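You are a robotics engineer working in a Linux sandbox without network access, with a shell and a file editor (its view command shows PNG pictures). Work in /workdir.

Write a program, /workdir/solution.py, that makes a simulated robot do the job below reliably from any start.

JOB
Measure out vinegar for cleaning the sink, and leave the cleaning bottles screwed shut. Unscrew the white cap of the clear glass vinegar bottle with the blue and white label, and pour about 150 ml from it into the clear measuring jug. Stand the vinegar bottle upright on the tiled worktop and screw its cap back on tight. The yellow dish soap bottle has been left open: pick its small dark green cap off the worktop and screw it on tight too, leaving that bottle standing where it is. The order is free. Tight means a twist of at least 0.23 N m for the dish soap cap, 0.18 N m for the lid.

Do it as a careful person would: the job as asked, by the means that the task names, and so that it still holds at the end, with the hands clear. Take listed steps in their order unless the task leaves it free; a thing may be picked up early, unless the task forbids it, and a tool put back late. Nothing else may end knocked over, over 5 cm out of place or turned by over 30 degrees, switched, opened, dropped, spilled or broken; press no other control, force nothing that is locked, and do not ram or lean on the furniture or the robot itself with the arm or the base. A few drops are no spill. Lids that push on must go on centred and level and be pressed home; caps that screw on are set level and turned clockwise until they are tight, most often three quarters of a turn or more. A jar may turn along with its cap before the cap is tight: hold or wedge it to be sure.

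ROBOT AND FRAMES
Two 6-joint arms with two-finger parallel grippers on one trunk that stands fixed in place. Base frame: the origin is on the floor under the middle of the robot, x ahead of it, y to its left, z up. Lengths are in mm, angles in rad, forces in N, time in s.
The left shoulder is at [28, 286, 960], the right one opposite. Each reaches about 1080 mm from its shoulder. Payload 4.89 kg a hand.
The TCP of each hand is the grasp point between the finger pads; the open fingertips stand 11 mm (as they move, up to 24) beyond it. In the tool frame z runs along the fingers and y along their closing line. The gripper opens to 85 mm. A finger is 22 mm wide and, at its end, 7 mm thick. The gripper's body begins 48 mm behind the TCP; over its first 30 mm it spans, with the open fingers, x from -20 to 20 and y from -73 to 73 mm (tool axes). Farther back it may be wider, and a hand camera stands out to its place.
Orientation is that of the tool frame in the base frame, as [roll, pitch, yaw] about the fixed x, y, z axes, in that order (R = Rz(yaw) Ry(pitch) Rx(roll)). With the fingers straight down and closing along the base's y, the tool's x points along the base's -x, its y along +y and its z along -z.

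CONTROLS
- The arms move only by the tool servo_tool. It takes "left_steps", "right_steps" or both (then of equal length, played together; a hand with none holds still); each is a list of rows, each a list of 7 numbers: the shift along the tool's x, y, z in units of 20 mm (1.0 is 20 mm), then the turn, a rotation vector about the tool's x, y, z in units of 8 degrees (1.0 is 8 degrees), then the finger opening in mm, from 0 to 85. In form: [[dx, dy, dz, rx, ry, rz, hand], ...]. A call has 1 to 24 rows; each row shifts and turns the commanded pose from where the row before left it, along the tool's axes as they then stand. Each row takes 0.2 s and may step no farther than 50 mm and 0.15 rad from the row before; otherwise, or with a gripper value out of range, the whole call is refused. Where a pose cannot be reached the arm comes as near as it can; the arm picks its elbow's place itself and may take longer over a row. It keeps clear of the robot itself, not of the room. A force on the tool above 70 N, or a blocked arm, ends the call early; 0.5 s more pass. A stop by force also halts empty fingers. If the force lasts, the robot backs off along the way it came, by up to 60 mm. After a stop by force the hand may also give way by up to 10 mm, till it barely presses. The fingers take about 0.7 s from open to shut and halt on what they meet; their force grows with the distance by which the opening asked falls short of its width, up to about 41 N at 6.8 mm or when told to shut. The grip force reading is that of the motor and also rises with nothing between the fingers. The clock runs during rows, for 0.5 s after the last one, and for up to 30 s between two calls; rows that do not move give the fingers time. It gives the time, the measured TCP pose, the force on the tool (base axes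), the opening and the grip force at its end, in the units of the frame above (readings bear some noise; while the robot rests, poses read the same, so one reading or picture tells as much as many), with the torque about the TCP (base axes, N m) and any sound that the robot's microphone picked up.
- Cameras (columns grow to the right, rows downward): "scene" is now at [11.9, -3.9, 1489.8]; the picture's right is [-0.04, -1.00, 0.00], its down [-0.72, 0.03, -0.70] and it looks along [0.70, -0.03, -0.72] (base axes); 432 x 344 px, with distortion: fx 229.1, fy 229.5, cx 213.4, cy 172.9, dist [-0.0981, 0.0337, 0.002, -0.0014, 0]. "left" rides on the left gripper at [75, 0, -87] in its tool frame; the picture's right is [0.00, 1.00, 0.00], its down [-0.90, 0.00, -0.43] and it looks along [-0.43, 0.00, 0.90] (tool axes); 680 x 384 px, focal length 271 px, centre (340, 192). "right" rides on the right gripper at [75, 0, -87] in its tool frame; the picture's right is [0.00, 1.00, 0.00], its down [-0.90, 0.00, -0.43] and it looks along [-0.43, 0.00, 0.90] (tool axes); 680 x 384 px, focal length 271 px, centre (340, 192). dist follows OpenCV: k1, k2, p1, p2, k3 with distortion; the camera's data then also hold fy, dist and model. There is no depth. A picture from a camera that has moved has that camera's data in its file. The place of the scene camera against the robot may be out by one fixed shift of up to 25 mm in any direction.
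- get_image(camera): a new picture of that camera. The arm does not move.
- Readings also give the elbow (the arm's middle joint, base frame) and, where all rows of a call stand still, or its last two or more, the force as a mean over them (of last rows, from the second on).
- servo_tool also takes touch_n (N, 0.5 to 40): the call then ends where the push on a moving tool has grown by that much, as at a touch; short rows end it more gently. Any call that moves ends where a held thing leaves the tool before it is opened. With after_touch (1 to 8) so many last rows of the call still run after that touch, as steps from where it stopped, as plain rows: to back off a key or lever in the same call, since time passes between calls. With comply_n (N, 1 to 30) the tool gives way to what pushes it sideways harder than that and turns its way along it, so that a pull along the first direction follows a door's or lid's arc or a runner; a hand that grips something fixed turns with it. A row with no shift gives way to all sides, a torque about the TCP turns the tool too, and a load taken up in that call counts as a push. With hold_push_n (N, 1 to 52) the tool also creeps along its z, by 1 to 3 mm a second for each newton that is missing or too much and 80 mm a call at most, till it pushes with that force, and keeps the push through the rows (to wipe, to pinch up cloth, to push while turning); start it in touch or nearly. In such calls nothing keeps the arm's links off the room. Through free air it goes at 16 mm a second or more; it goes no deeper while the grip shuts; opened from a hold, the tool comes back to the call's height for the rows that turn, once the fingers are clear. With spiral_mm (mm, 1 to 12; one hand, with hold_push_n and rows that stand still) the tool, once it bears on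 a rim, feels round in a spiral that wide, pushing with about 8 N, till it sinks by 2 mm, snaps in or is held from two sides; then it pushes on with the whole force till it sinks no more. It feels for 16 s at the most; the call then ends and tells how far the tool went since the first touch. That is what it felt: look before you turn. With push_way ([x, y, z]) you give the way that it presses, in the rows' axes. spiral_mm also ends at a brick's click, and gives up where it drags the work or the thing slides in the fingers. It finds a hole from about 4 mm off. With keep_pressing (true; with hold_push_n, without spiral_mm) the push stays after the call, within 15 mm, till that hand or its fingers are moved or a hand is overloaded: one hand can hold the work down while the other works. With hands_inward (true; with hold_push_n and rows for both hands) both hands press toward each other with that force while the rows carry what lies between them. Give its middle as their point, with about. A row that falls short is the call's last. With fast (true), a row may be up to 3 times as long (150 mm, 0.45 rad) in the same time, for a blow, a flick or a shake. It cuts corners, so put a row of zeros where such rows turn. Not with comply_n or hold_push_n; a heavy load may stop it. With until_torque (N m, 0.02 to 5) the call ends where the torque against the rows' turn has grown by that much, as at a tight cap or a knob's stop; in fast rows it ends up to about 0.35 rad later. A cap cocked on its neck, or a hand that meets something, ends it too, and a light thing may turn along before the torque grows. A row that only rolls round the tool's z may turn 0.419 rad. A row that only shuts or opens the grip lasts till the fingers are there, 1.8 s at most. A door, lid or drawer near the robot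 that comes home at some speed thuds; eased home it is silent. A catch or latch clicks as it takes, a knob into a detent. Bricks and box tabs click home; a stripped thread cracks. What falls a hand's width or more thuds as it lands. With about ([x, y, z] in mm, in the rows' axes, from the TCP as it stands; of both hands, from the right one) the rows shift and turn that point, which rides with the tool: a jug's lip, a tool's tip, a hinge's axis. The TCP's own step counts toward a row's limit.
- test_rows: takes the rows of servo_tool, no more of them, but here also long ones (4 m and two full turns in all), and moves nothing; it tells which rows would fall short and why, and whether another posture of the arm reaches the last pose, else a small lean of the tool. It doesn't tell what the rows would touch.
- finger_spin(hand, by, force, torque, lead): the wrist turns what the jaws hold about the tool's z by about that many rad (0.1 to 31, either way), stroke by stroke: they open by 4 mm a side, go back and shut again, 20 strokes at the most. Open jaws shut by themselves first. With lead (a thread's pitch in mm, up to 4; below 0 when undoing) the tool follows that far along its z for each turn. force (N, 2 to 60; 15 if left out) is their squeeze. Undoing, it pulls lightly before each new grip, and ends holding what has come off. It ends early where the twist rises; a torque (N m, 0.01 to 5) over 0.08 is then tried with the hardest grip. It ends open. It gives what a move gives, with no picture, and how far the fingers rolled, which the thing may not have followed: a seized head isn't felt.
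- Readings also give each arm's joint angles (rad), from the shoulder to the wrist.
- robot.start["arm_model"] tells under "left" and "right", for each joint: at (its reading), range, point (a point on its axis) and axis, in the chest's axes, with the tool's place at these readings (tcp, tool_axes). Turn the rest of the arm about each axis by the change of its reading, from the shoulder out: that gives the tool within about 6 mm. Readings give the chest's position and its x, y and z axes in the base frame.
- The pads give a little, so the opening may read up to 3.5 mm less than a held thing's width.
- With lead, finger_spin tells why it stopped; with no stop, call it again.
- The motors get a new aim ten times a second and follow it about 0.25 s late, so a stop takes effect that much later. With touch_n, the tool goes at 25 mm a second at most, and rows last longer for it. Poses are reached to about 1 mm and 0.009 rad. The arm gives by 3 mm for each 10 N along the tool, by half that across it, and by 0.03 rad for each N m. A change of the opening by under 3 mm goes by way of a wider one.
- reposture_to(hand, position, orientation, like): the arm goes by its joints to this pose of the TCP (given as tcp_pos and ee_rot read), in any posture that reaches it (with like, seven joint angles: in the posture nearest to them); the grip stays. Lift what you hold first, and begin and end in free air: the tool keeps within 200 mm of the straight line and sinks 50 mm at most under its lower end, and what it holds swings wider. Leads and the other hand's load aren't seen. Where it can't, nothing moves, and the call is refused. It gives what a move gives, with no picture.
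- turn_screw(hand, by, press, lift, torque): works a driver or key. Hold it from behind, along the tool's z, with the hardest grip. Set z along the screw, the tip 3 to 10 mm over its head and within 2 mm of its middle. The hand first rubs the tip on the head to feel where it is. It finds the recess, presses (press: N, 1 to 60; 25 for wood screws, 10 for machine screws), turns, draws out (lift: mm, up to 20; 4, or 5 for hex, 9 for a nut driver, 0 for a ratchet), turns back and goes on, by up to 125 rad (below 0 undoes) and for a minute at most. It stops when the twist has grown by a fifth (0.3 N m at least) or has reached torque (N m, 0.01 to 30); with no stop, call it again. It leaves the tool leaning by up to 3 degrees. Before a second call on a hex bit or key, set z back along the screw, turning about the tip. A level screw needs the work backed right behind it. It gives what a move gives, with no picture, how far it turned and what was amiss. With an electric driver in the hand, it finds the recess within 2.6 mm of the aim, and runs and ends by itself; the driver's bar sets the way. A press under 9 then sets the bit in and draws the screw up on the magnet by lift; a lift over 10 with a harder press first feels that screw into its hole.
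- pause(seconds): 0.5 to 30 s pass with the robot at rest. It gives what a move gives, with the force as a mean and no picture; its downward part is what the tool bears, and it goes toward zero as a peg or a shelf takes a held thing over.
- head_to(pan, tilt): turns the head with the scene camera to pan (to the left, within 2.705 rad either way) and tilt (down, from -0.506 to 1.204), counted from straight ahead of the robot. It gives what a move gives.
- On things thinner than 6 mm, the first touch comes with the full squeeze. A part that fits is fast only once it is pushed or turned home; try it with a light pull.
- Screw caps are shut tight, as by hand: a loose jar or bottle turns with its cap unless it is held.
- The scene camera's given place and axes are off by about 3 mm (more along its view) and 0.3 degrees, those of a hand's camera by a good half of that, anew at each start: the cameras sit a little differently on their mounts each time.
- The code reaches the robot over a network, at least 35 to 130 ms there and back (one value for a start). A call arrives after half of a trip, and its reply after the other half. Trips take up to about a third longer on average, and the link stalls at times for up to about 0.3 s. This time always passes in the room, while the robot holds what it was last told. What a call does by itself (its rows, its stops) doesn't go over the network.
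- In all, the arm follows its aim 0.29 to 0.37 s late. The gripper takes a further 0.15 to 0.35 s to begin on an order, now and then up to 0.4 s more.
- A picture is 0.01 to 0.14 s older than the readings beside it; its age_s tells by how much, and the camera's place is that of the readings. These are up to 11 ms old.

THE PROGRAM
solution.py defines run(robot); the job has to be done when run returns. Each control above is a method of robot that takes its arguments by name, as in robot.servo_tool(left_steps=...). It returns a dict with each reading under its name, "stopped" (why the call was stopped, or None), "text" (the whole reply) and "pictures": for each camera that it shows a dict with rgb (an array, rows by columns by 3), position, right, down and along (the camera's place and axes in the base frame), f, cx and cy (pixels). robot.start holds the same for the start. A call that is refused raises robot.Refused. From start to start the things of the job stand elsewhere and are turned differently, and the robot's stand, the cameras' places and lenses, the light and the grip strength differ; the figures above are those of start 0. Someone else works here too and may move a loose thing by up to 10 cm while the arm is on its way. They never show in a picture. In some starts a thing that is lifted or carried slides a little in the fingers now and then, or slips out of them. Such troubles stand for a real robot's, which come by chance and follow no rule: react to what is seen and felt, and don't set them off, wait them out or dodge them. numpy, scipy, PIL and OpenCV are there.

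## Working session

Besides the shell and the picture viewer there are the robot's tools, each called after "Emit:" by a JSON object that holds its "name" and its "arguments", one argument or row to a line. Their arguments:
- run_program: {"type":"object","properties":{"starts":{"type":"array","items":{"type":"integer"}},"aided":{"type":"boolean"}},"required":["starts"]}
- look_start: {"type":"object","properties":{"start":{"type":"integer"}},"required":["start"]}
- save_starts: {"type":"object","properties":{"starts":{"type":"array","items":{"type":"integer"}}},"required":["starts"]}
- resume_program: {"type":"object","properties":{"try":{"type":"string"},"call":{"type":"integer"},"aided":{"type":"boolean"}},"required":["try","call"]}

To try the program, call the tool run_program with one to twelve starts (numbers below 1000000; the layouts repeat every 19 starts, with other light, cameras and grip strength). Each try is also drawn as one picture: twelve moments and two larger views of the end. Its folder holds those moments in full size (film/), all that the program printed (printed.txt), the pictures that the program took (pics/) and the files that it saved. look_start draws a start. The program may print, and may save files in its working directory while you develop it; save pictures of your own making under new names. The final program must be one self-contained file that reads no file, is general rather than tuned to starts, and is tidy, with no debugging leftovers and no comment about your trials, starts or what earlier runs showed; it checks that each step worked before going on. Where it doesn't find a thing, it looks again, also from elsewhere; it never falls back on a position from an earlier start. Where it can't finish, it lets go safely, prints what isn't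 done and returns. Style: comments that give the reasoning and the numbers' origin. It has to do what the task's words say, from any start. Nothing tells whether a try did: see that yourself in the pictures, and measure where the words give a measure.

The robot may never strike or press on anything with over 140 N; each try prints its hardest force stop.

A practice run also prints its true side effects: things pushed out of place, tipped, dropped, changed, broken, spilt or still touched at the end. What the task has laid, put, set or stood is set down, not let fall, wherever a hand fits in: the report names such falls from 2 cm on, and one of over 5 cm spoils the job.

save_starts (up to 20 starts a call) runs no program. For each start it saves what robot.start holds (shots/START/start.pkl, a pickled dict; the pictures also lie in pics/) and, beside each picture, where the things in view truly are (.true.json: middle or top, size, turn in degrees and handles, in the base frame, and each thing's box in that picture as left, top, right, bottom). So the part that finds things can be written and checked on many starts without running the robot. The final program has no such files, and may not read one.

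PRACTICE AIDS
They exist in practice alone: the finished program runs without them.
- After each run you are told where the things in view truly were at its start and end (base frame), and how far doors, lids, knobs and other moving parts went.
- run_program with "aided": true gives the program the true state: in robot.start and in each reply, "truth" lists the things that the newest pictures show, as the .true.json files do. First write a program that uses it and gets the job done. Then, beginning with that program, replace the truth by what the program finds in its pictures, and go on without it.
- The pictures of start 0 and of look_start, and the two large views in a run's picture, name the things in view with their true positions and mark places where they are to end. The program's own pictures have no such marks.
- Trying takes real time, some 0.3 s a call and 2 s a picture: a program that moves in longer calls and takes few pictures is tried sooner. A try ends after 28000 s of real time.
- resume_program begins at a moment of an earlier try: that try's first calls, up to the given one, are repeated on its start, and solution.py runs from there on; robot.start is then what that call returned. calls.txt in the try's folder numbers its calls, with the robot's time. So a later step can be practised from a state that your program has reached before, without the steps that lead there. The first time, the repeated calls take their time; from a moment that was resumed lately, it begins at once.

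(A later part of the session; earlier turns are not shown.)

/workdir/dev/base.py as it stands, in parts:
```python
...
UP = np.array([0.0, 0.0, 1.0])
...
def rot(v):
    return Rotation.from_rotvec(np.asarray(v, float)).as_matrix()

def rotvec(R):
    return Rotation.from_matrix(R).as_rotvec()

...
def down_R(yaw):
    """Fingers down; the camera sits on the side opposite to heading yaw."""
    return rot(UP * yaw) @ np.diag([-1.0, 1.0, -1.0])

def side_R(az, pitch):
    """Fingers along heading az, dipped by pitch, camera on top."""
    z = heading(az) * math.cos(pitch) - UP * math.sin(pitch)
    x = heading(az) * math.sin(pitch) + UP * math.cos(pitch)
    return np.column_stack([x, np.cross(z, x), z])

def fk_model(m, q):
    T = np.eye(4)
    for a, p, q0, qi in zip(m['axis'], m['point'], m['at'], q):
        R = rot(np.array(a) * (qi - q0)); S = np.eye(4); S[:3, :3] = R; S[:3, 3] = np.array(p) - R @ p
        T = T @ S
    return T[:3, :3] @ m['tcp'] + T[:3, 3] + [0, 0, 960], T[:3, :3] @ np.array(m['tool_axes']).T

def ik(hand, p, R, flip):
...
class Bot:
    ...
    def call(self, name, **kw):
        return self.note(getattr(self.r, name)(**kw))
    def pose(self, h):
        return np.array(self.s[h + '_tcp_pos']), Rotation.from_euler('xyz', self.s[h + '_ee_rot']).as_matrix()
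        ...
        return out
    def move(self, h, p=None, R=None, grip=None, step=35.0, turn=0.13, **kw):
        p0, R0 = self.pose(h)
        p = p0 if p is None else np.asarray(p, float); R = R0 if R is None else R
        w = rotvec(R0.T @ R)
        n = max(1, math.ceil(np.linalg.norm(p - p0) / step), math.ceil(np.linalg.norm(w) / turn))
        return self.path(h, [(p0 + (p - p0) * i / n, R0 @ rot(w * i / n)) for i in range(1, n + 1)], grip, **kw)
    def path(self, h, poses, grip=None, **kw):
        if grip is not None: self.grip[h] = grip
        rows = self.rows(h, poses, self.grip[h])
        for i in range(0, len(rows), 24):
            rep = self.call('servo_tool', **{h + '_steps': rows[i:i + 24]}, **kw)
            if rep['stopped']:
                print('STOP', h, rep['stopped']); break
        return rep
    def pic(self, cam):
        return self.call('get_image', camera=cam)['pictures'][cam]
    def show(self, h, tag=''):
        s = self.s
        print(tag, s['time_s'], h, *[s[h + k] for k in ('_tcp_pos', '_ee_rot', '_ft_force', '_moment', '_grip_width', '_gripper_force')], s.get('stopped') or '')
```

```bash
cd /workdir/dev && python3 -c "
from base import *
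import pickle
s=pickle.load(open('../shots/0/start.pkl','rb'))
np.set_printoptions(precision=3,suppress=True)
for h in ['right']:
  for flip in [0,1]:
    for p,R in [(np.array([600,50,1000.]),side_R(0.3,0.3)),(np.array([500,-50,1200.]),down_R(-0.4)@rot([.1,.2,0])),(np.array([480,-130,1250.]),side_R(0.6,0.3))]:
        q=ik(h,p,R,flip)
        if q is None: continue
        p1,R1=fk_model(s['arm_model'][h],q)
        print(h,flip,q,p1-p,rotvec(R.T@R1))
for i in range(19):
    s=pickle.load(open(f'../shots/{i}/start.pkl','rb'))
    print(i,s['left_ee_rot'],s['right_ee_rot'],s['left_joint angles'],s['right_joint angles'])
"
cat > e1.py <<'EOF'

def run(robot):
    b = Bot(robot)
    print(robot.start.keys()); print(robot.start['truth'])
    for t in (0.5, 0.5, 0.5, 2, 2, 2, 8, 8, 8, 30, 30):
        rep = b.call('pause', seconds=t); b.show('right', f'pause{t}')
    print(rep['text']); print(rep.keys())
    p = np.array([480, -130, 1250.]); R = side_R(0.6, 0.3)
    q = ik('right', p, R, 1)
    b.move('left', [450, 260, 1250])
    try:
        rep = b.call('reposture_to', hand='right', position=p.tolist(), orientation=Rotation.from_matrix(R).as_euler('xyz').tolist(), like=q.tolist())
        print(rep['text'])
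    except robot.Refused as e:
        print('refused', e)
    b.pic('scene'); b.pic('right'); b.pic('left')
    b.move('left', [600, 200, 1220], down_R(-0.5)); b.show('left'); b.pic('left')
    b.move('left', [720, 130, 1170], down_R(-0.5)); b.show('left'); b.pic('left'); b.pic('scene')
    b.move('left', [600, 200, 1220], down_R(-0.5))
    v = np.array(b.truth['vinegar bottle']['centre']); v[2] = 1000
    R = side_R(0.5, 0.3)
    b.move('right', v - 150 * R[:, 2], R); b.show('right'); b.pic('right'); b.pic('scene')
    b.move('right', v - 70 * R[:, 2], R); b.show('right'); b.pic('right')
    b.move('left', [v[0], v[1], 1200], down_R(-0.5)); b.show('left'); b.pic('left'); b.pic('scene')
    print(b.s['text'])
EOF
cat base.py e1.py > ../solution.py
```

```text
right 0 [ 0.635  0.626  0.     1.935  3.816  1.89  -3.039] [0.114 0.079 0.009] [ 0. -0.  0.]
right 0 [0.429 0.299 0.    1.039 1.128 1.491 0.821] [-0.088 -0.013  0.009] [-0. -0.  0.]
right 0 [ 0.107 -0.384  0.     2.284  3.134  1.102  2.984] [ 0.115  0.067 -0.033] [ 0. -0.  0.]
right 1 [ 0.635  0.432  0.     1.615  0.159 -1.89   0.103] [0.087 0.115 0.085] [0. 0. 0.]
right 1 [ 0.107 -0.265  0.     1.719 -0.454 -1.102 -0.157] [0.058 0.104 0.051] [ 0.  0. -0.]
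0 [-3.142, 0.0, -3.141] [3.142, 0.0, -3.141] [0.234, -0.136, 0.0, 1.396, 1.26, 1.571, 0.234] [0.431, -0.178, 0.0, 1.429, 1.253, 1.571, 0.431]
1 [3.141, 0.0, -3.141] [3.141, 0.0, 3.141] [0.316, -0.271, 0.0, 1.384, 1.114, 1.571, 0.316] [0.518, -0.012, 0.0, 1.114, 1.1, 1.571, 0.518]
2 [-3.14, -0.002, 3.14] [-3.141, 0.0, 3.142] [0.127, -0.215, 0.0, 1.375, 1.159, 1.569, 0.126] [0.483, -0.115, 0.0, 1.377, 1.264, 1.571, 0.483]
3 [3.141, 0.0, -3.141] [-3.142, 0.0, 3.141] [0.48, -0.089, 0.0, 1.255, 1.166, 1.571, 0.478] [0.403, -0.14, 0.0, 1.197, 1.058, 1.571, 0.403]
4 [-3.141, 0.0, -3.141] [-3.142, 0.0, 3.141] [0.15, -0.22, 0.0, 1.463, 1.243, 1.571, 0.15] [0.206, -0.166, 0.0, 1.421, 1.255, 1.571, 0.206]
5 [3.141, 0.0, 3.141] [-3.141, 0.0, -3.142] [0.405, -0.147, 0.0, 1.225, 1.079, 1.571, 0.405] [0.372, -0.169, 0.0, 1.206, 1.037, 1.571, 0.372]
6 [-3.141, 0.0, 3.141] [-3.142, 0.002, 3.141] [0.426, -0.185, 0.0, 1.435, 1.251, 1.571, 0.426] [0.281, -0.087, 0.0, 1.354, 1.267, 1.571, 0.281]
7 [-3.141, 0.0, -3.141] [3.141, 0.0, 3.142] [0.278, -0.295, 0.0, 1.361, 1.066, 1.571, 0.278] [0.548, -0.035, 0.0, 1.306, 1.271, 1.571, 0.548]
8 [3.142, 0.0, 3.142] [-3.141, 0.0, 3.141] [0.246, -0.284, 0.0, 1.255, 0.97, 1.571, 0.246] [0.555, 0.042, 0.0, 1.037, 1.079, 1.571, 0.555]
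9 [3.142, 0.0, 3.142] [-3.141, 0.0, -3.141] [0.227, -0.319, 0.0, 1.314, 0.995, 1.571, 0.227] [0.475, -0.126, 0.0, 1.388, 1.262, 1.571, 0.475]
10 [-3.142, 0.0, -3.142] [3.141, 0.002, 3.141] [0.356, -0.204, 0.0, 1.279, 1.075, 1.571, 0.356] [0.393, -0.194, 0.0, 1.346, 1.154, 1.571, 0.393]
11 [-3.142, 0.0, 3.141] [3.142, 0.0, -3.141] [-0.044, -0.29, 0.0, 1.258, 0.97, 1.571, -0.044] [0.49, -0.106, 0.0, 1.372, 1.265, 1.571, 0.49]
12 [3.141, 0.0, 3.141] [3.14, 0.0, 3.141] [0.342, -0.244, 0.0, 1.374, 1.129, 1.571, 0.342] [0.386, -0.173, 0.0, 1.255, 1.086, 1.569, 0.386]
13 [3.142, 0.0, -3.142] [3.141, 0.0, -3.141] [0.412, -0.119, 0.0, 1.152, 1.035, 1.571, 0.412] [0.195, -0.176, 0.0, 1.429, 1.253, 1.571, 0.195]
14 [-3.142, 0.0, 3.142] [3.141, 0.001, 3.141] [0.396, -0.148, 0.0, 1.21, 1.061, 1.571, 0.396] [0.267, -0.103, 0.0, 1.367, 1.265, 1.571, 0.267]
15 [-3.141, 0.0, -3.142] [-3.141, 0.0, 3.141] [0.162, -0.208, 0.0, 1.454, 1.246, 1.571, 0.162] [0.499, -0.077, 0.0, 1.283, 1.206, 1.571, 0.499]
16 [-3.142, 0.0, -3.141] [3.142, 0.0, 3.141] [0.248, -0.271, 0.0, 1.218, 0.948, 1.571, 0.248] [0.588, 0.016, 0.0, 1.255, 1.271, 1.571, 0.59]
17 [-3.141, 0.0, -3.141] [3.142, 0.0, -3.141] [0.258, -0.281, 0.0, 1.269, 0.988, 1.571, 0.257] [0.52, -0.072, 0.0, 1.339, 1.267, 1.571, 0.52]
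18 [3.141, 0.0, 3.141] [-3.142, 0.0, -3.142] [0.162, -0.208, 0.0, 1.454, 1.246, 1.571, 0.162] [0.541, -0.044, 0.0, 1.312, 1.269, 1.571, 0.541]
```

Emit:
{"name": "run_program", "arguments": {
  "starts": [0],
  "aided": true
}}

```text
start 0: the program ran to its end; ended at 117 s after 30 calls; force stops 0; side effects: none; picture: runs/002_start0/film.png
truly, at the start (base frame, mm): vinegar bottle middle [594.0, -32.0, 1019.0], turned -110.0 degrees; measuring jug middle [591.0, -341.0, 975.0], turned -105.0 degrees; tiled worktop top [820.0, -30.0, 903.0], turned -90.0 degrees; dish soap bottle middle [751.0, 108.0, 996.0], turned 129.0 degrees; lid middle [594.0, -32.0, 1130.0], turned -110.0 degrees; dish soap cap middle [530.0, 200.0, 911.0], turned -90.0 degrees
truly, at the end (base frame, mm): vinegar bottle middle [594.0, -32.0, 1019.0], turned -110.0 degrees; measuring jug middle [591.0, -341.0, 975.0], turned -105.0 degrees; tiled worktop top [820.0, -30.0, 903.0], turned -90.0 degrees; dish soap bottle middle [751.0, 108.0, 996.0], turned 129.0 degrees; lid middle [594.0, -32.0, 1130.0], turned -110.0 degrees; dish soap cap middle [530.0, 200.0, 911.0], turned -90.0 degrees; side plate middle [810.0, -90.0, 913.0], turned -90.0 degrees; cereal bowl middle [800.0, -300.0, 937.0], turned -90.0 degrees; worn rusty scourer middle [895.0, 40.0, 920.0], turned -50.0 degrees; fork middle [945.0, -150.0, 914.0], turned -88.0 degrees
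truly, parts that move: kettle switch turns from 0 (shut) to 14 (open) degrees: 0 at the start, 0 to 0 on the way, 0 at the end; kettle lid turns from 0 (shut) to 82 (open) degrees: -0 at the start, -0 to -0 on the way, -0 at the end; food waste caddy lid turns from 0 (shut) to 108 (open) degrees: -0 at the start, -0 to -0 on the way, -0 at the end
0 0.1 
time_s: 98.5
left_tcp_pos: [433.3, 193.2, 1259.1]
left_ee_rot: [-3.142, 0.0, -3.141]
left_ft_force: [0.0, 0.2, -0.2]
left_mean force: [0.0, -0.03, 0.02]
left_moment: [-0.01, -0.01, -0.02]
left_grip_width: 85.1
left_gripper_force: 0.0
left_joint angles: [0.234, -0.136, 0.0, 1.396, 1.26, 1.571, 0.234]
left_elbow: [2.4, 426.0, 1379.0]
right_tcp_pos: [364.8, -132.2, 1258.8]
right_ee_rot: [3.142, 0.0, -3.141]
right_ft_force: [0.0, -0.3, -0.4]
right_mean force: [0.01, 0.02, 0.03]
right_moment: [0.02, 0.01, 0.0]
right_grip_width: 85.0
right_gripper_force: 0.1
right_joint angles: [0.431, -0.178, 0.0, 1.429, 1.253, 1.571, 0.431]
right_elbow: [-10.7, -443.4, 1378.4]
chest position: [-0.0, -0.0, 960.1]
chest axes: [[1.0, 0.0, 0.0], [0.0, 1.0, 0.0], [0.0, 0.0, 1.0]]
head pan, tilt: [-0.04, 0.801]
dict_keys(['stopped', 'text', 'time_s', 'left_tcp_pos', 'left_ee_rot', 'left_ft_force', 'left_mean force', 'left_moment', 'left_grip_width', 'left_gripper_force', 'left_joint angles', 'left_elbow', 'right_tcp_pos', 'right_ee_rot', 'right_ft_force', 'right_mean force', 'right_moment', 'right_grip_width', 'right_gripper_force', 'right_joint angles', 'right_elbow', 'chest position', 'chest axes', 'head pan, tilt', 'truth', 'pictures'])
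time_s: 103.7
left_tcp_pos: [448.9, 259.9, 1250.0]
left_ee_rot: [3.142, 0.0, -3.141]
left_ft_force: [0.4, 0.3, -0.6]
left_moment: [0.01, 0.0, -0.01]
left_grip_width: 85.1
left_gripper_force: 0.1
left_joint angles: [0.066, -0.182, 0.0, 1.456, 1.276, 1.571, 0.066]
left_elbow: [-14.5, 418.8, 1380.2]
right_tcp_pos: [480.3, -130.0, 1250.2]
right_ee_rot: [3.138, -1.272, 0.606]
right_ft_force: [-0.1, -0.1, -0.5]
right_moment: [-0.01, 0.01, 0.0]
right_grip_width: 85.0
right_gripper_force: 0.1
right_joint angles: [0.105, -0.265, 0.0, 1.719, -0.452, -1.098, -0.159]
right_elbow: [-50.0, -423.4, 1369.6]
chest position: [-0.0, -0.0, 960.1]
chest axes: [[1.0, 0.0, 0.0], [0.0, 1.0, 0.0], [0.0, 0.0, 1.0]]
head pan, tilt: [-0.04, 0.801]
 106.0 left [599.0, 201.5, 1222.1] [3.14, -0.002, 2.639] [-0.1, 0.3, 0.3] [0.02, 0.04, 0.02] 85.1 0.0 
 108.1 left [723.8, 128.8, 1168.5] [3.14, -0.002, 2.639] [-0.2, -0.3, 0.3] [-0.02, 0.03, 0.01] 85.1 0.0 
 112.2 right [468.1, -101.5, 1047.4] [-3.133, -1.272, 0.49] [-0.6, 0.2, 0.4] [0.0, 0.03, 0.03] 85.0 0.0 
 113.8 right [534.3, -62.7, 1017.9] [-3.135, -1.271, 0.492] [-0.5, -0.4, -0.6] [0.03, 0.03, 0.03] 85.0 0.0 
 116.1 left [593.9, -34.5, 1196.8] [-3.138, 0.004, 2.639] [0.6, -0.1, 0.1] [0.0, 0.02, 0.02] 85.1 0.1 
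taken
```

```bash
cd /workdir; ls runs/002_start0 runs/002_start0/pics; head -c 3500 runs/002_start0/printed.txt; cat > dev/mont.py <<'EOF'
import sys, cv2, numpy as np
out=sys.argv[1]; cols=int(sys.argv[2]); fs=sys.argv[3:]
ims=[cv2.imread(f) for f in fs]
H=max(i.shape[0] for i in ims); W=max(i.shape[1] for i in ims)
o=[]
for f,i in zip(fs,ims):
    c=np.zeros((H,W,3),np.uint8); c[:i.shape[0],:i.shape[1]]=i
    cv2.putText(c,'/'.join(f.split('/')[-3::2]),(4,14),0,0.5,(0,255,255),1); o.append(c)
while len(o)%cols: o.append(o[0]*0)
cv2.imwrite(out,np.vstack([np.hstack(o[r:r+cols]) for r in range(0,len(o),cols)]))
EOF
python3 dev/mont.py pics/m.png 3 runs/002_start0/pics/0*.png
```

```text
runs/002_start0:
calls.txt
film
film.png
pics
printed.txt
solution.py

runs/002_start0/pics:
000_left.json
000_left.png
000_right.json
000_right.png
000_scene.json
000_scene.png
021_scene.json
021_scene.png
022_right.json
022_right.png
023_left.json
023_left.png
025_left.json
025_left.png
027_left.json
027_left.png
028_scene.json
028_scene.png
031_right.json
031_right.png
032_scene.json
032_scene.png
034_right.json
034_right.png
036_left.json
036_left.png
037_scene.json
037_scene.png
dict_keys(['stopped', 'text', 'time_s', 'left_tcp_pos', 'left_ee_rot', 'left_ft_force', 'left_moment', 'left_grip_width', 'left_gripper_force', 'left_joint angles', 'left_elbow', 'right_tcp_pos', 'right_ee_rot', 'right_ft_force', 'right_moment', 'right_grip_width', 'right_gripper_force', 'right_joint angles', 'right_elbow', 'chest position', 'chest axes', 'head pan, tilt', 'truth', 'pictures', 'arm_model'])
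[{'name': 'vinegar bottle', 'centre': [594.0, -32.0, 1019.0], 'size': [66.0, 66.0, 233.0], 'yaw': -110.0, 'tilt': 0, 'foot_top_z': [903.0, 1136.0]}, {'name': 'measuring jug', 'centre': [591.0, -341.0, 975.0], 'size': [173.0, 120.0, 145.0], 'yaw': -105.0, 'tilt': 0, 'foot_top_z': [903.0, 1048.0], 'handles': [[571.0, -419.0, 983.0]]}, {'name': 'tiled worktop', 'top': [820.0, -30.0, 903.0], 'size': [1380.0, 730.0], 'yaw': -90.0}, {'name': 'dish soap bottle', 'centre': [751.0, 108.0, 996.0], 'size': [60.0, 60.0, 186.0], 'yaw': 129.0, 'tilt': 0, 'foot_top_z': [903.0, 1089.0]}, {'name': 'lid', 'centre': [594.0, -32.0, 1130.0], 'size': [32.0, 32.0, 18.0], 'yaw': -110.0, 'tilt': 0, 'foot_top_z': [1121.0, 1139.0]}, {'name': 'dish soap cap', 'centre': [530.0, 200.0, 911.0], 'size': [27.0, 27.0, 16.0], 'yaw': -90.0, 'tilt': 0, 'foot_top_z': [903.0, 919.0]}]
pause0.5 1.1 right [364.8, -132.2, 1258.8] [3.142, 0.0, -3.141] [-0.1, 0.2, -0.1] [0.0, -0.04, 0.04] 85.0 0.2 
pause0.5 2.3 right [364.8, -132.2, 1258.8] [3.142, 0.0, -3.141] [-0.9, 0.0, 0.3] [0.01, 0.01, 0.03] 85.0 0.1 
pause0.5 3.5 right [364.8, -132.2, 1258.8] [3.142, 0.0, -3.141] [0.3, 0.5, -0.4] [-0.01, 0.0, -0.01] 85.0 0.1 
pause2 6.1 right [364.8, -132.2, 1258.8] [3.142, 0.0, -3.141] [-0.5, 0.0, -0.3] [0.03, -0.01, -0.01] 85.0 0.1 
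pause2 8.7 right [364.8, -132.2, 1258.8] [3.142, 0.0, -3.141] [0.3, -0.1, 0.1] [0.01, -0.01, 0.02] 85.0 0.1 
pause2 11.4 right [364.8, -132.2, 1258.8] [3.142, 0.0, -3.141] [-0.4, 0.0, 0.0] [0.02, 0.01, 0.04] 85.0 0.0 
pause8 20.0 right [364.8, -132.2, 1258.8] [3.142, 0.0, -3.141] [0.0, 0.0, 1.0] [-0.01, 0.01, -0.02] 85.0 0.0 
pause8 28.6 right [364.8, -132.2, 1258.8] [3.142, 0.0, -3.141] [-0.8, 0.0, 0.1] [0.04, 0.0, 0.01] 85.0 0.1 
pause8 37.3 right [364.8, -132.2, 1258.8] [3.142, 0.0, -3.141] [-0.3, -0.3, 0.1] [-0.01, -0.01, -0.02] 85.0 0.1 
pause30 67.9 right [364.8, -132.2, 1258.8] [3.142, 0.0, -3.141] [0.8, -0.4, -1.5] [0.01, -0.02, -0.02] 85.0 0.1 
pause30 98.5 right [364.8, -132.2, 1258.8] [3.142, 0.0, -3.141] [0.0, -0.3, -0.4] [0.02, 0.01, 0.0] 85.0 0.1 
time_s: 98.5
left_tcp_pos: [433.3, 193.2, 1259.1]
left_ee_rot: [-3.142, 0.0, -3.141]
left_ft_force: [0.0, 0.2, -0.2]
left_mean force: [0.0, -0.03, 0.02]
left_moment: [-0.01, -0.01, -0.02]
left_grip_width: 85.1
left_gripper_force: 0.0
left_joint angles: [0.234, -0.136, 0.0, 1.396, 1.26, 1.571, 0.234]
left_elbow: [2.4, 426.0, 1379.0]
right_tcp_pos: [364.8, -132.2, 1258.8]
right_ee_rot: [3.142, 0.0, -3.141]
right_ft_force: [0.0, -0.3, -0.4]
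right_mean force: [0.01, 0.02, 0.03]
right_moment: [0.02, 0.01, 0.0]
right_grip_width: 85.0
right_gripper_force: 0.1
right_joint angles: [0.431, -0.178, 0.0, 1.429, 1.253, 1.571, 0.431]
right_elbow: [-10.7, -443.4, 1378.4]
chest position: [-0.0, -0.0, 960.1]
chest axes: [[1.0, 0.0, 0.0], [0.0, 1.0, 0.0], [0.0, 0.0, 1.0]]
head pan, tilt: [-0.04, 0.801]
dict_keys(['stopped', 'text', 'time_s', 'left_tcp_pos', 'left_ee_rot', 'left_ft_force', 'left_mean force', 'left_moment', 'left_grip_width', 'left_gripper_force', 'left_joint angles', 'left_elbow', 'right_tcp_pos', 'rig
```

View /workdir/pics/m.png

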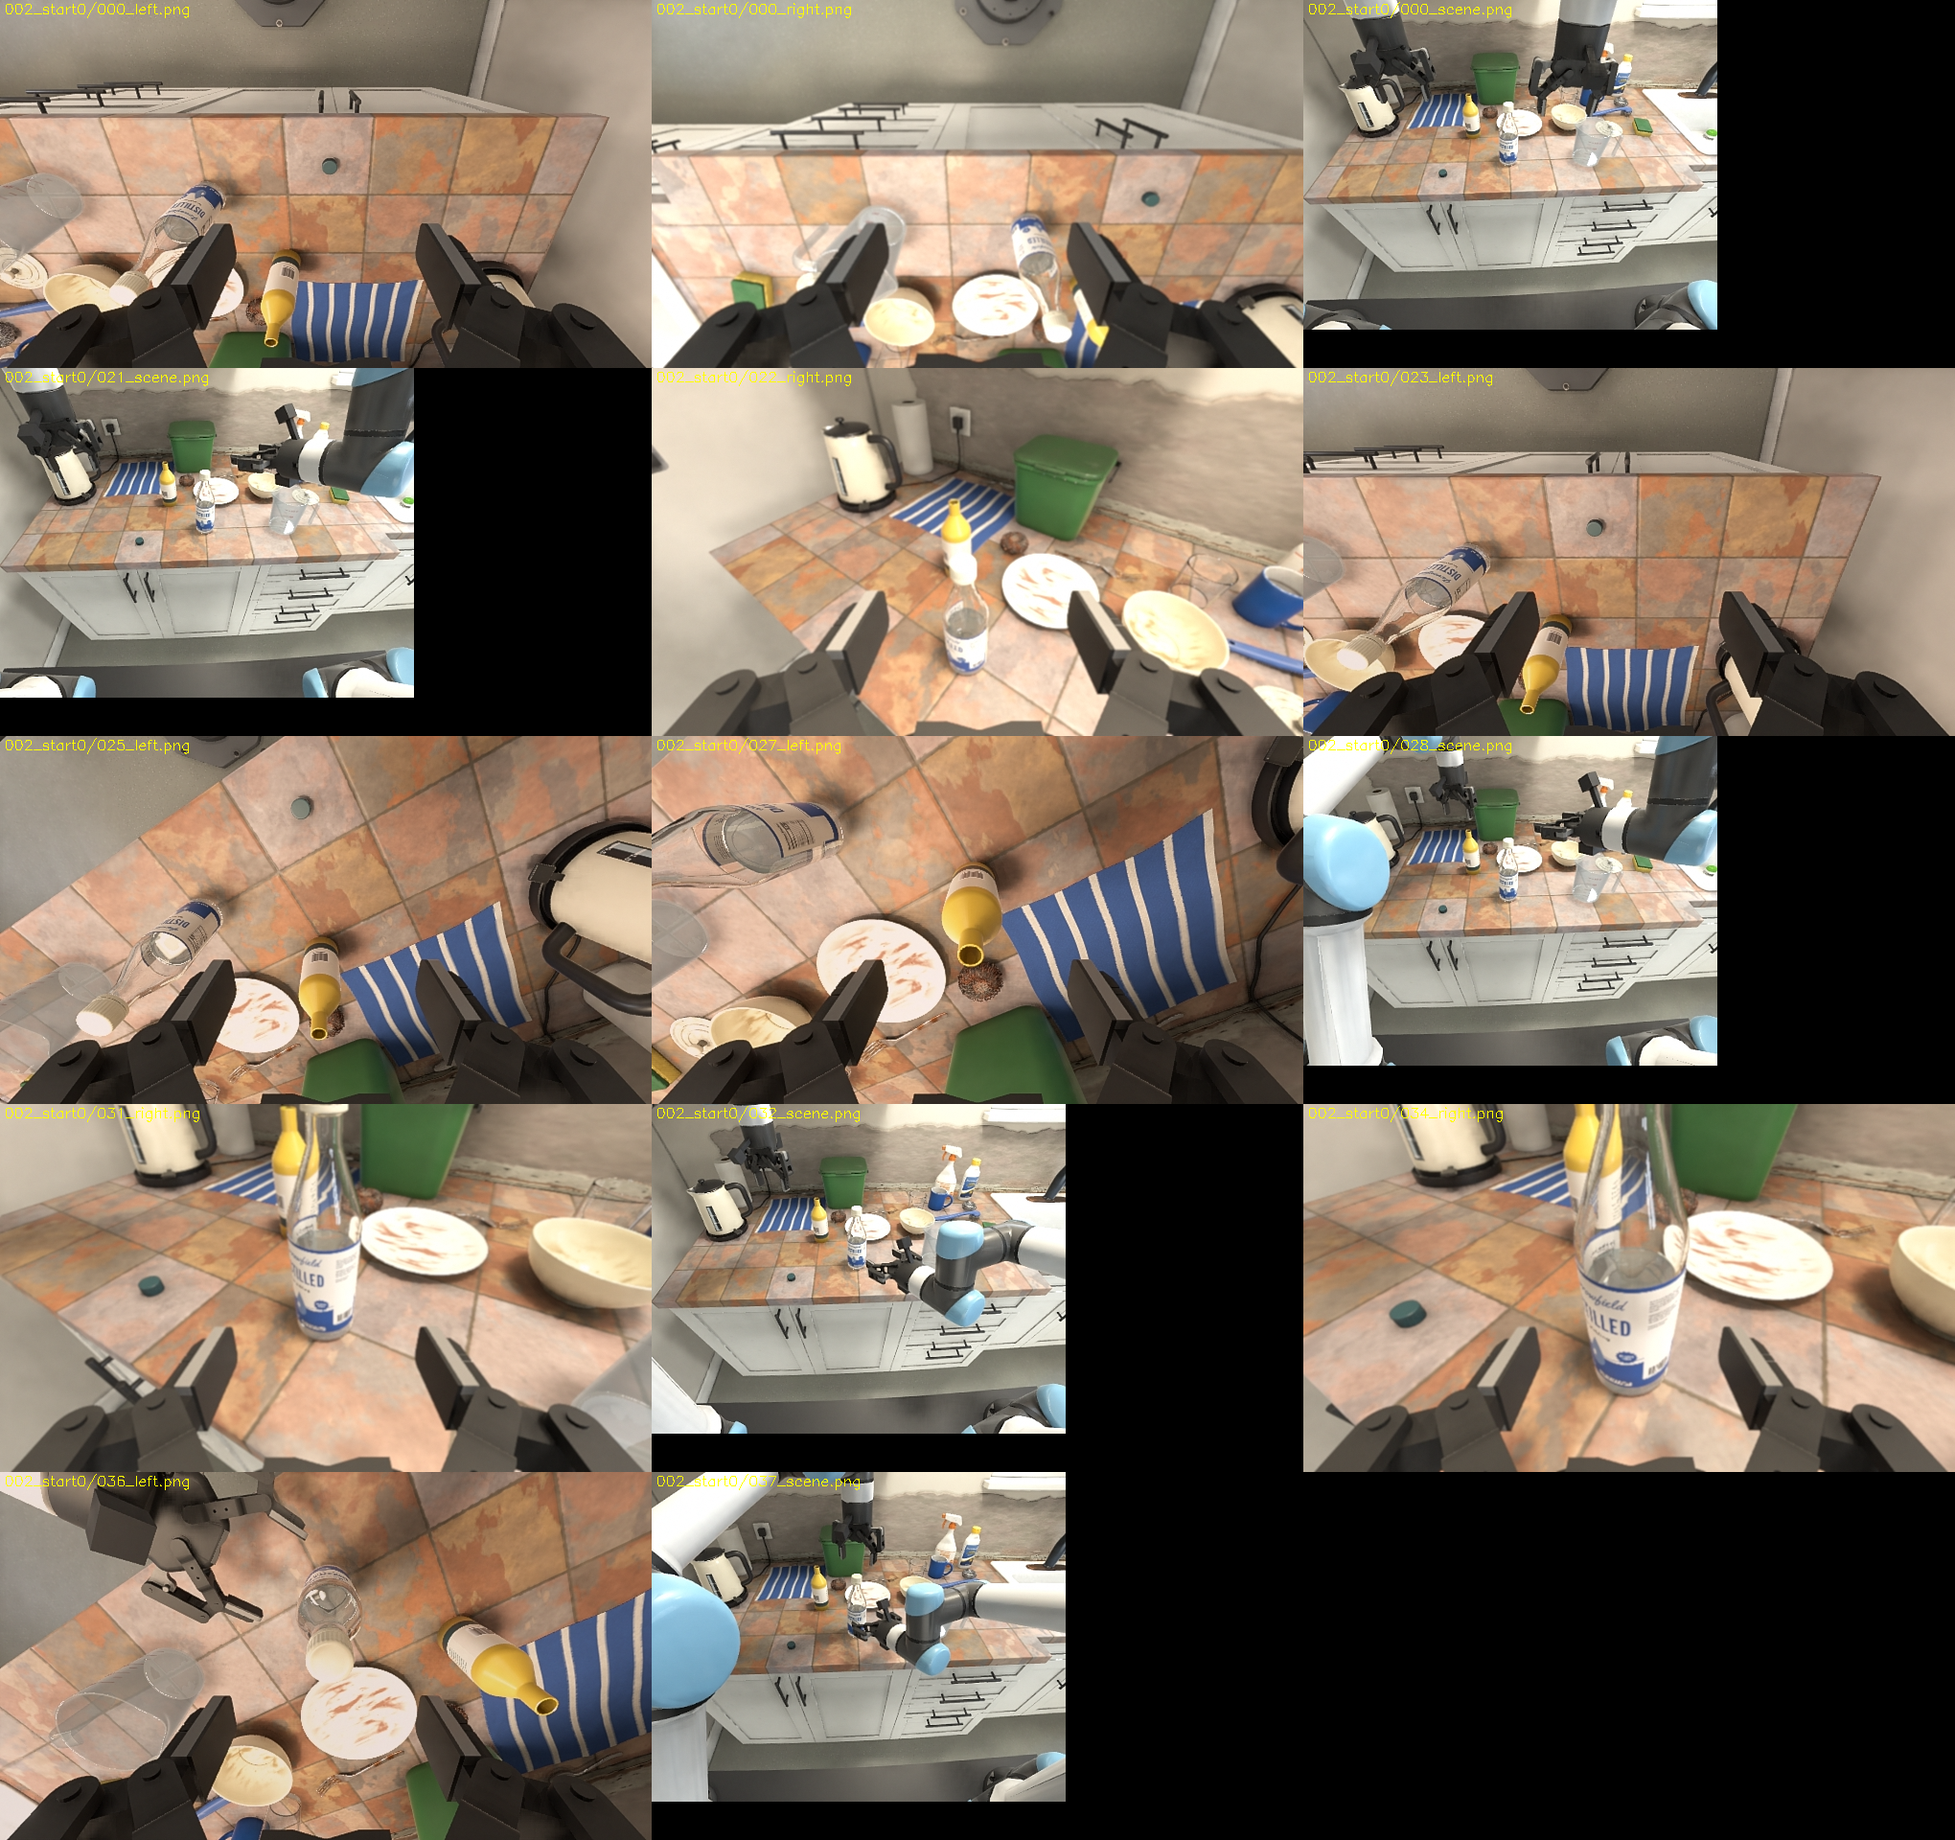

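View /workdir/runs/002_start0/film.png

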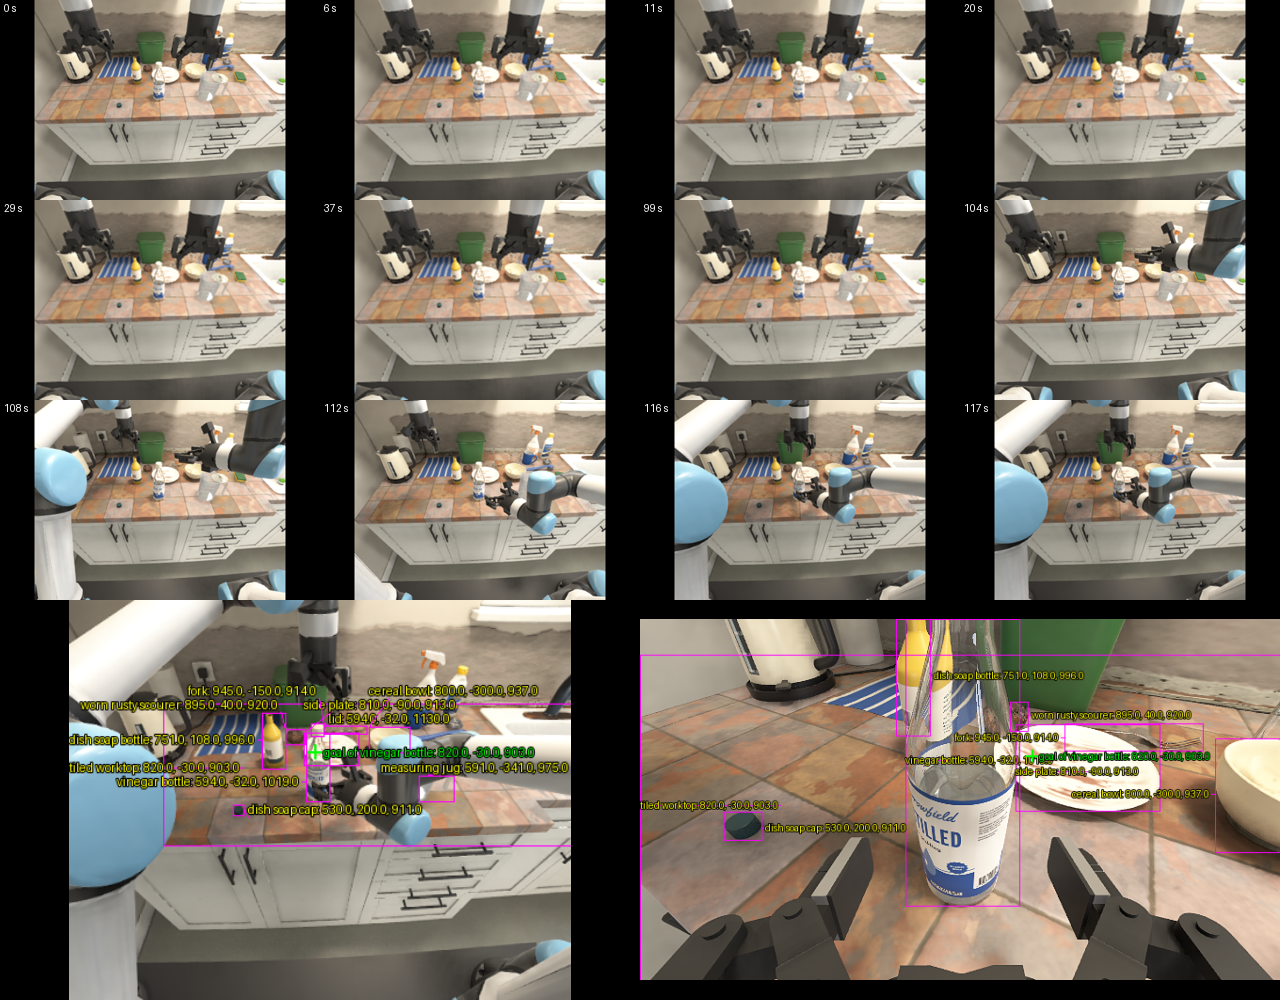

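```bash
cd /workdir/dev && python3 - <<'EOF'
s=open('base.py').read()
s=s.replace("""        return self.path(h, [(p0 + (p - p0) * i / n, R0 @ rot(w * i / n)) for i in range(1, n + 1)], grip, **kw)""",
"""        return self.path(h, [(p0 + (p - p0) * i / n, R0 @ rot(w * i / n)) for i in list(range(1, n + 1)) + [n] * rest], grip, **kw)""").replace("turn=0.13, **kw","turn=0.13, rest=2, **kw")
s+='''    def weigh(self, h, t=3):
        return np.array(self.call('pause', seconds=t)[h + '_mean force'])
    def repost(self, h, p, R, flip):
        q = ik(h, np.asarray(p, float), R, flip)
        return self.call('reposture_to', hand=h, position=list(map(float, p)), orientation=Rotation.from_matrix(R).as_euler('xyz').tolist(), like=q.tolist())
    def extra(self, rep):
        print('   >>', [l for l in rep['text'].split('\\n') if not l.startswith(('left_', 'right_', 'chest', 'head', 'time_s'))])
    def tr(self, *names):
        for n in names:
            print('   TRUE', {k: v for k, v in self.truth[n].items() if k != 'size'})
'''
open('base.py','w').write(s)
EOF
cat > e2.py <<'EOF'

def run(robot):
    b = Bot(robot)
    b.move('left', [450, 260, 1250]); b.show('left')
    b.repost('right', [480, -130, 1250.], side_R(0.6, 0.3), 1)
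    v = np.array(b.truth['vinegar bottle']['centre']); v[2] = 985
    R = side_R(0.5, 0.2)
    b.move('right', v - 100 * R[:, 2], R); b.show('right')
    for t in (0.5, 0.5, 0.5, 0.5, 2, 2, 2, 2): print(t, b.weigh('right', t))
    b.show('right')
    b.move('right', v, R, step=15); b.show('right'); b.pic('right')
    b.extra(b.move('right', grip=0, rest=0)); b.show('right'); print(b.weigh('right')); b.pic('right'); b.tr('vinegar bottle')
    b.move('right', v + 30 * UP, step=10); b.show('right')
    for t in (0.5, 0.5, 2, 2, 5, 5, 10): print(t, b.weigh('right', t))
    b.pic('right'); b.tr('vinegar bottle')
    b.extra(b.move('right', v - 5 * UP, step=3, touch_n=5)); b.show('right'); print(b.weigh('right'))
    b.move('left', [v[0], v[1], 1200], down_R(-0.5), grip=55); b.show('left'); b.pic('left'); b.tr('vinegar bottle', 'lid')
    c = np.array(b.truth['lid']['centre'])
    b.move('left', c + 40 * UP); b.pic('left')
    b.move('left', c + 10 * UP, step=8); b.show('left'); b.pic('left'); b.pic('scene')
    b.extra(b.move('left', grip=0, rest=0)); b.show('left'); b.show('right'); b.pic('left')
    for i in range(8):
        p, R = b.pose('left')
        b.extra(b.move('left', p + UP * 0.1, rot(UP * 0.2) @ R, turn=0.1, rest=0)); b.show('left')
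    b.pic('left'); b.tr('vinegar bottle', 'lid')
    b.extra(b.call('finger_spin', hand='left', by=-15, force=30, lead=-3)); b.show('left'); b.show('right')
    b.pic('left'); b.tr('vinegar bottle', 'lid')
EOF
cat base.py e2.py > ../solution.py
```

```text
(no output)
```

Emit:
{"name": "run_program", "arguments": {
  "starts": [0],
  "aided": true
}}

```text
start 0: the program ran to its end; ended at 109 s after 47 calls; force stops 0; side effects: vinegar is still touched; vinegar/cap is still touched; picture: runs/003_start0/film.png
truly, at the start (base frame, mm): vinegar bottle middle [594.0, -32.0, 1019.0], turned -110.0 degrees; measuring jug middle [591.0, -341.0, 975.0], turned -105.0 degrees; tiled worktop top [820.0, -30.0, 903.0], turned -90.0 degrees; dish soap bottle middle [751.0, 108.0, 996.0], turned 129.0 degrees; lid middle [594.0, -32.0, 1130.0], turned -110.0 degrees; dish soap cap middle [530.0, 200.0, 911.0], turned -90.0 degrees
truly, at the end (base frame, mm): vinegar bottle middle [594.0, -32.0, 1020.0], turned -110.0 degrees; measuring jug middle [591.0, -341.0, 975.0], turned -105.0 degrees; tiled worktop top [820.0, -30.0, 903.0], turned -90.0 degrees; dish soap bottle middle [751.0, 108.0, 996.0], turned 129.0 degrees; lid middle [594.0, -32.0, 1139.0], turned -137.0 degrees; side plate middle [810.0, -90.0, 913.0], turned -90.0 degrees; dish soap cap middle [530.0, 200.0, 911.0], turned -90.0 degrees; worn rusty scourer middle [895.0, 40.0, 920.0], turned -50.0 degrees; cereal bowl middle [800.0, -300.0, 937.0], turned -90.0 degrees; fork middle [945.0, -150.0, 914.0], turned -88.0 degrees
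.0, 2.641] [-0.3, -0.8, 0.0] [0.01, -0.01, -0.01] 31.0 41.6 
 79.4 right [595.5, -32.1, 983.8] [-3.138, -1.374, 0.489] [1.4, 0.9, -5.3] [0.02, -0.02, 0.06] 64.1 41.1 
   >> ["left joints allow a turn about the tool's z of: [3.142, -2.793]"]
 80.9 left [593.3, -32.4, 1142.4] [-3.141, -0.003, 2.832] [0.2, 0.9, -0.9] [0.04, -0.02, -0.29] 31.0 40.3 
   >> ["left joints allow a turn about the tool's z of: [3.316, -2.618]"]
 82.3 left [593.5, -32.3, 1142.3] [3.139, -0.003, 3.037] [-1.2, 1.0, 0.0] [0.03, 0.0, -0.09] 31.0 41.0 
   >> ["left joints allow a turn about the tool's z of: [3.665, -2.443]"]
 83.4 left [593.5, -31.8, 1142.2] [-3.139, -0.003, -3.042] [-0.9, -1.0, 0.2] [-0.07, 0.0, -0.01] 31.0 40.9 
   >> ["left joints allow a turn about the tool's z of: [3.84, -2.094]"]
 84.8 left [593.5, -32.3, 1142.3] [-3.14, -0.005, -2.845] [-0.6, -1.3, 1.2] [-0.02, 0.06, -0.04] 31.0 40.7 
   >> ["left joints allow a turn about the tool's z of: [4.014, -1.92]"]
 86.0 left [594.0, -32.4, 1142.7] [3.141, -0.002, -2.648] [-0.9, 0.2, 2.7] [-0.01, 0.05, -0.07] 31.0 41.3 
   >> ["left joints allow a turn about the tool's z of: [4.189, -1.745]"]
 87.1 left [593.6, -32.5, 1142.7] [-3.138, -0.002, -2.442] [-0.1, -0.6, 3.5] [0.01, 0.0, -0.06] 31.0 40.4 
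   >> ["left joints allow a turn about the tool's z of: [4.363, -1.571]"]
 88.5 left [593.4, -32.4, 1142.8] [-3.138, -0.002, -2.246] [1.0, -1.8, 1.4] [-0.01, -0.04, -0.02] 31.0 40.6 
   >> ["left joints allow a turn about the tool's z of: [4.538, -1.396]"]
 89.9 left [594.0, -32.1, 1143.0] [-3.138, -0.005, -2.04] [-0.5, -1.5, 3.3] [0.03, 0.01, -0.04] 31.0 40.7 
   TRUE {'name': 'vinegar bottle', 'centre': [594.0, -32.0, 1020.0], 'yaw': -110.0, 'tilt': 0, 'foot_top_z': [903.0, 1136.0]}
   TRUE {'name': 'lid', 'centre': [594.0, -31.0, 1132.0], 'yaw': -18.0, 'tilt': 0, 'foot_top_z': [1123.0, 1141.0]}
   >> ['fingers rolled: -4.189', 'strokes: 2', 'stopped: it has come off its thread and is still held']
 109.0 left [593.4, -31.6, 1150.0] [-3.141, -0.002, -0.99] [-0.2, 0.3, 0.3] [-0.01, 0.01, 0.0] 31.0 41.3 it has come off its thread and is still held
 109.0 right [594.8, -31.7, 984.1] [-3.14, -1.374, 0.49] [0.0, 0.3, -4.9] [0.01, -0.02, 0.01] 63.4 40.9 it has come off its thread and is still held
   TRUE {'name': 'vinegar bottle', 'centre': [594.0, -32.0, 1020.0], 'yaw': -110.0, 'tilt': 0, 'foot_top_z': [903.0, 1136.0]}
   TRUE {'name': 'lid', 'centre': [594.0, -32.0, 1139.0], 'yaw': -137.0, 'tilt': 0, 'foot_top_z': [1129.0, 1148.0]}
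```

```bash
cd /workdir; head -45 runs/003_start0/printed.txt | cut -c1-220; python3 dev/mont.py pics/m.png 3 $(ls runs/003_start0/pics/0*.png | tail -n +5 | head -9)
```

```text
 1.6 left [448.7, 259.9, 1250.5] [-3.142, 0.0, -3.141] [0.3, -0.9, -0.2] [0.02, 0.0, 0.01] 85.1 0.0 
 8.3 right [504.5, -80.5, 1005.8] [3.117, -1.365, 0.524] [-0.3, 0.9, 0.1] [0.0, -0.01, 0.0] 85.0 0.0 
0.5 [-0.04  0.04  0.17]
0.5 [ 0.   -0.01 -0.13]
0.5 [-0.01  0.32 -0.01]
0.5 [0.01 0.02 0.16]
2 [-0.06  0.02 -0.05]
2 [-0.07 -0.3   0.17]
2 [-0.07 -0.08  0.03]
2 [0.13 0.05 0.16]
 23.5 right [504.5, -80.6, 1005.8] [3.119, -1.365, 0.524] [-0.5, -0.2, -0.3] [0.01, 0.03, 0.0] 85.0 0.1 
 26.0 right [596.2, -32.1, 983.5] [-3.126, -1.368, 0.476] [0.6, -0.4, 0.7] [-0.01, -0.02, -0.01] 85.0 0.1 
   >> ["right joints allow a turn about the tool's z of: [2.967, -2.967]"]
 28.4 right [595.9, -31.9, 983.8] [-3.142, -1.372, 0.491] [-0.3, -0.5, 0.4] [0.0, 0.0, 0.02] 64.1 40.8 
[-0.05  0.03 -0.01]
   TRUE {'name': 'vinegar bottle', 'centre': [595.0, -33.0, 1019.0], 'yaw': -110.0, 'tilt': 0, 'foot_top_z': [903.0, 1136.0]}
 34.1 right [593.8, -32.8, 1014.6] [-3.14, -1.372, 0.489] [0.2, 0.3, -6.5] [0.0, -0.01, 0.0] 64.1 40.7 
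0.5 [-0.09  0.02 -6.41]
0.5 [ 0.16  0.23 -6.45]
2 [ 0.11  0.04 -6.44]
2 [-0.01  0.1  -6.34]
5 [-0.08  0.02 -6.54]
5 [ 0.02 -0.14 -6.53]
10 [-0.09  0.07 -6.54]
   TRUE {'name': 'vinegar bottle', 'centre': [592.0, -34.0, 1050.0], 'yaw': -110.0, 'tilt': 0, 'foot_top_z': [934.0, 1167.0]}
STOP right stopped in row 13 (right hand): the force on the tool changed by as much as was asked; the commanded pose now lies on the row's line, as far along as the tool got
   >> ["right joints allow a turn about the tool's z of: [2.967, -2.967]", "stopped in row 13 (right hand): the force on the tool changed by as much as was asked; the commanded pose now lies on the row's line, as far alo
 67.0 right [595.2, -32.3, 983.8] [-3.142, -1.372, 0.491] [1.2, 0.4, -5.0] [0.03, -0.06, -0.04] 64.1 40.6 stopped in row 13 (right hand): the force on the tool changed by as much as was asked; the commanded pose now lies
[-0.06 -0.03 -5.38]
 73.8 left [594.1, -33.4, 1198.3] [-3.14, 0.0, 2.646] [0.5, -0.9, 0.7] [0.04, 0.02, 0.01] 55.3 0.1 
   TRUE {'name': 'vinegar bottle', 'centre': [594.0, -33.0, 1020.0], 'yaw': -110.0, 'tilt': 0, 'foot_top_z': [903.0, 1136.0]}
   TRUE {'name': 'lid', 'centre': [594.0, -33.0, 1131.0], 'yaw': -110.0, 'tilt': 0, 'foot_top_z': [1122.0, 1140.0]}
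 77.5 left [593.2, -31.9, 1141.9] [-3.14, -0.002, 2.646] [-0.2, 0.0, -0.5] [0.01, 0.05, -0.01] 55.3 0.1 
   >> ["left joints allow a turn about the tool's z of: [2.967, -2.967]"]
 79.4 left [593.4, -32.1, 1142.1] [-3.138, 0.0, 2.641] [-0.3, -0.8, 0.0] [0.01, -0.01, -0.01] 31.0 41.6 
 79.4 right [595.5, -32.1, 983.8] [-3.138, -1.374, 0.489] [1.4, 0.9, -5.3] [0.02, -0.02, 0.06] 64.1 41.1 
   >> ["left joints allow a turn about the tool's z of: [3.142, -2.793]"]
 80.9 left [593.3, -32.4, 1142.4] [-3.141, -0.003, 2.832] [0.2, 0.9, -0.9] [0.04, -0.02, -0.29] 31.0 40.3 
   >> ["left joints allow a turn about the tool's z of: [3.316, -2.618]"]
 82.3 left [593.5, -32.3, 1142.3] [3.139, -0.003, 3.037] [-1.2, 1.0, 0.0] [0.03, 0.0, -0.09] 31.0 41.0 
   >> ["left joints allow a turn about the tool's z of: [3.665, -2.443]"]
 83.4 left [593.5, -31.8, 1142.2] [-3.139, -0.003, -3.042] [-0.9, -1.0, 0.2] [-0.07, 0.0, -0.01] 31.0 40.9 
   >> ["left joints allow a turn about the tool's z of: [3.84, -2.094]"]
 84.8 left [593.5, -32.3, 1142.3] [-3.14, -0.005, -2.845] [-0.6, -1.3, 1.2] [-0.02, 0.06, -0.04] 31.0 40.7 
   >> ["left joints allow a turn about the tool's z of: [4.014, -1.92]"]
```

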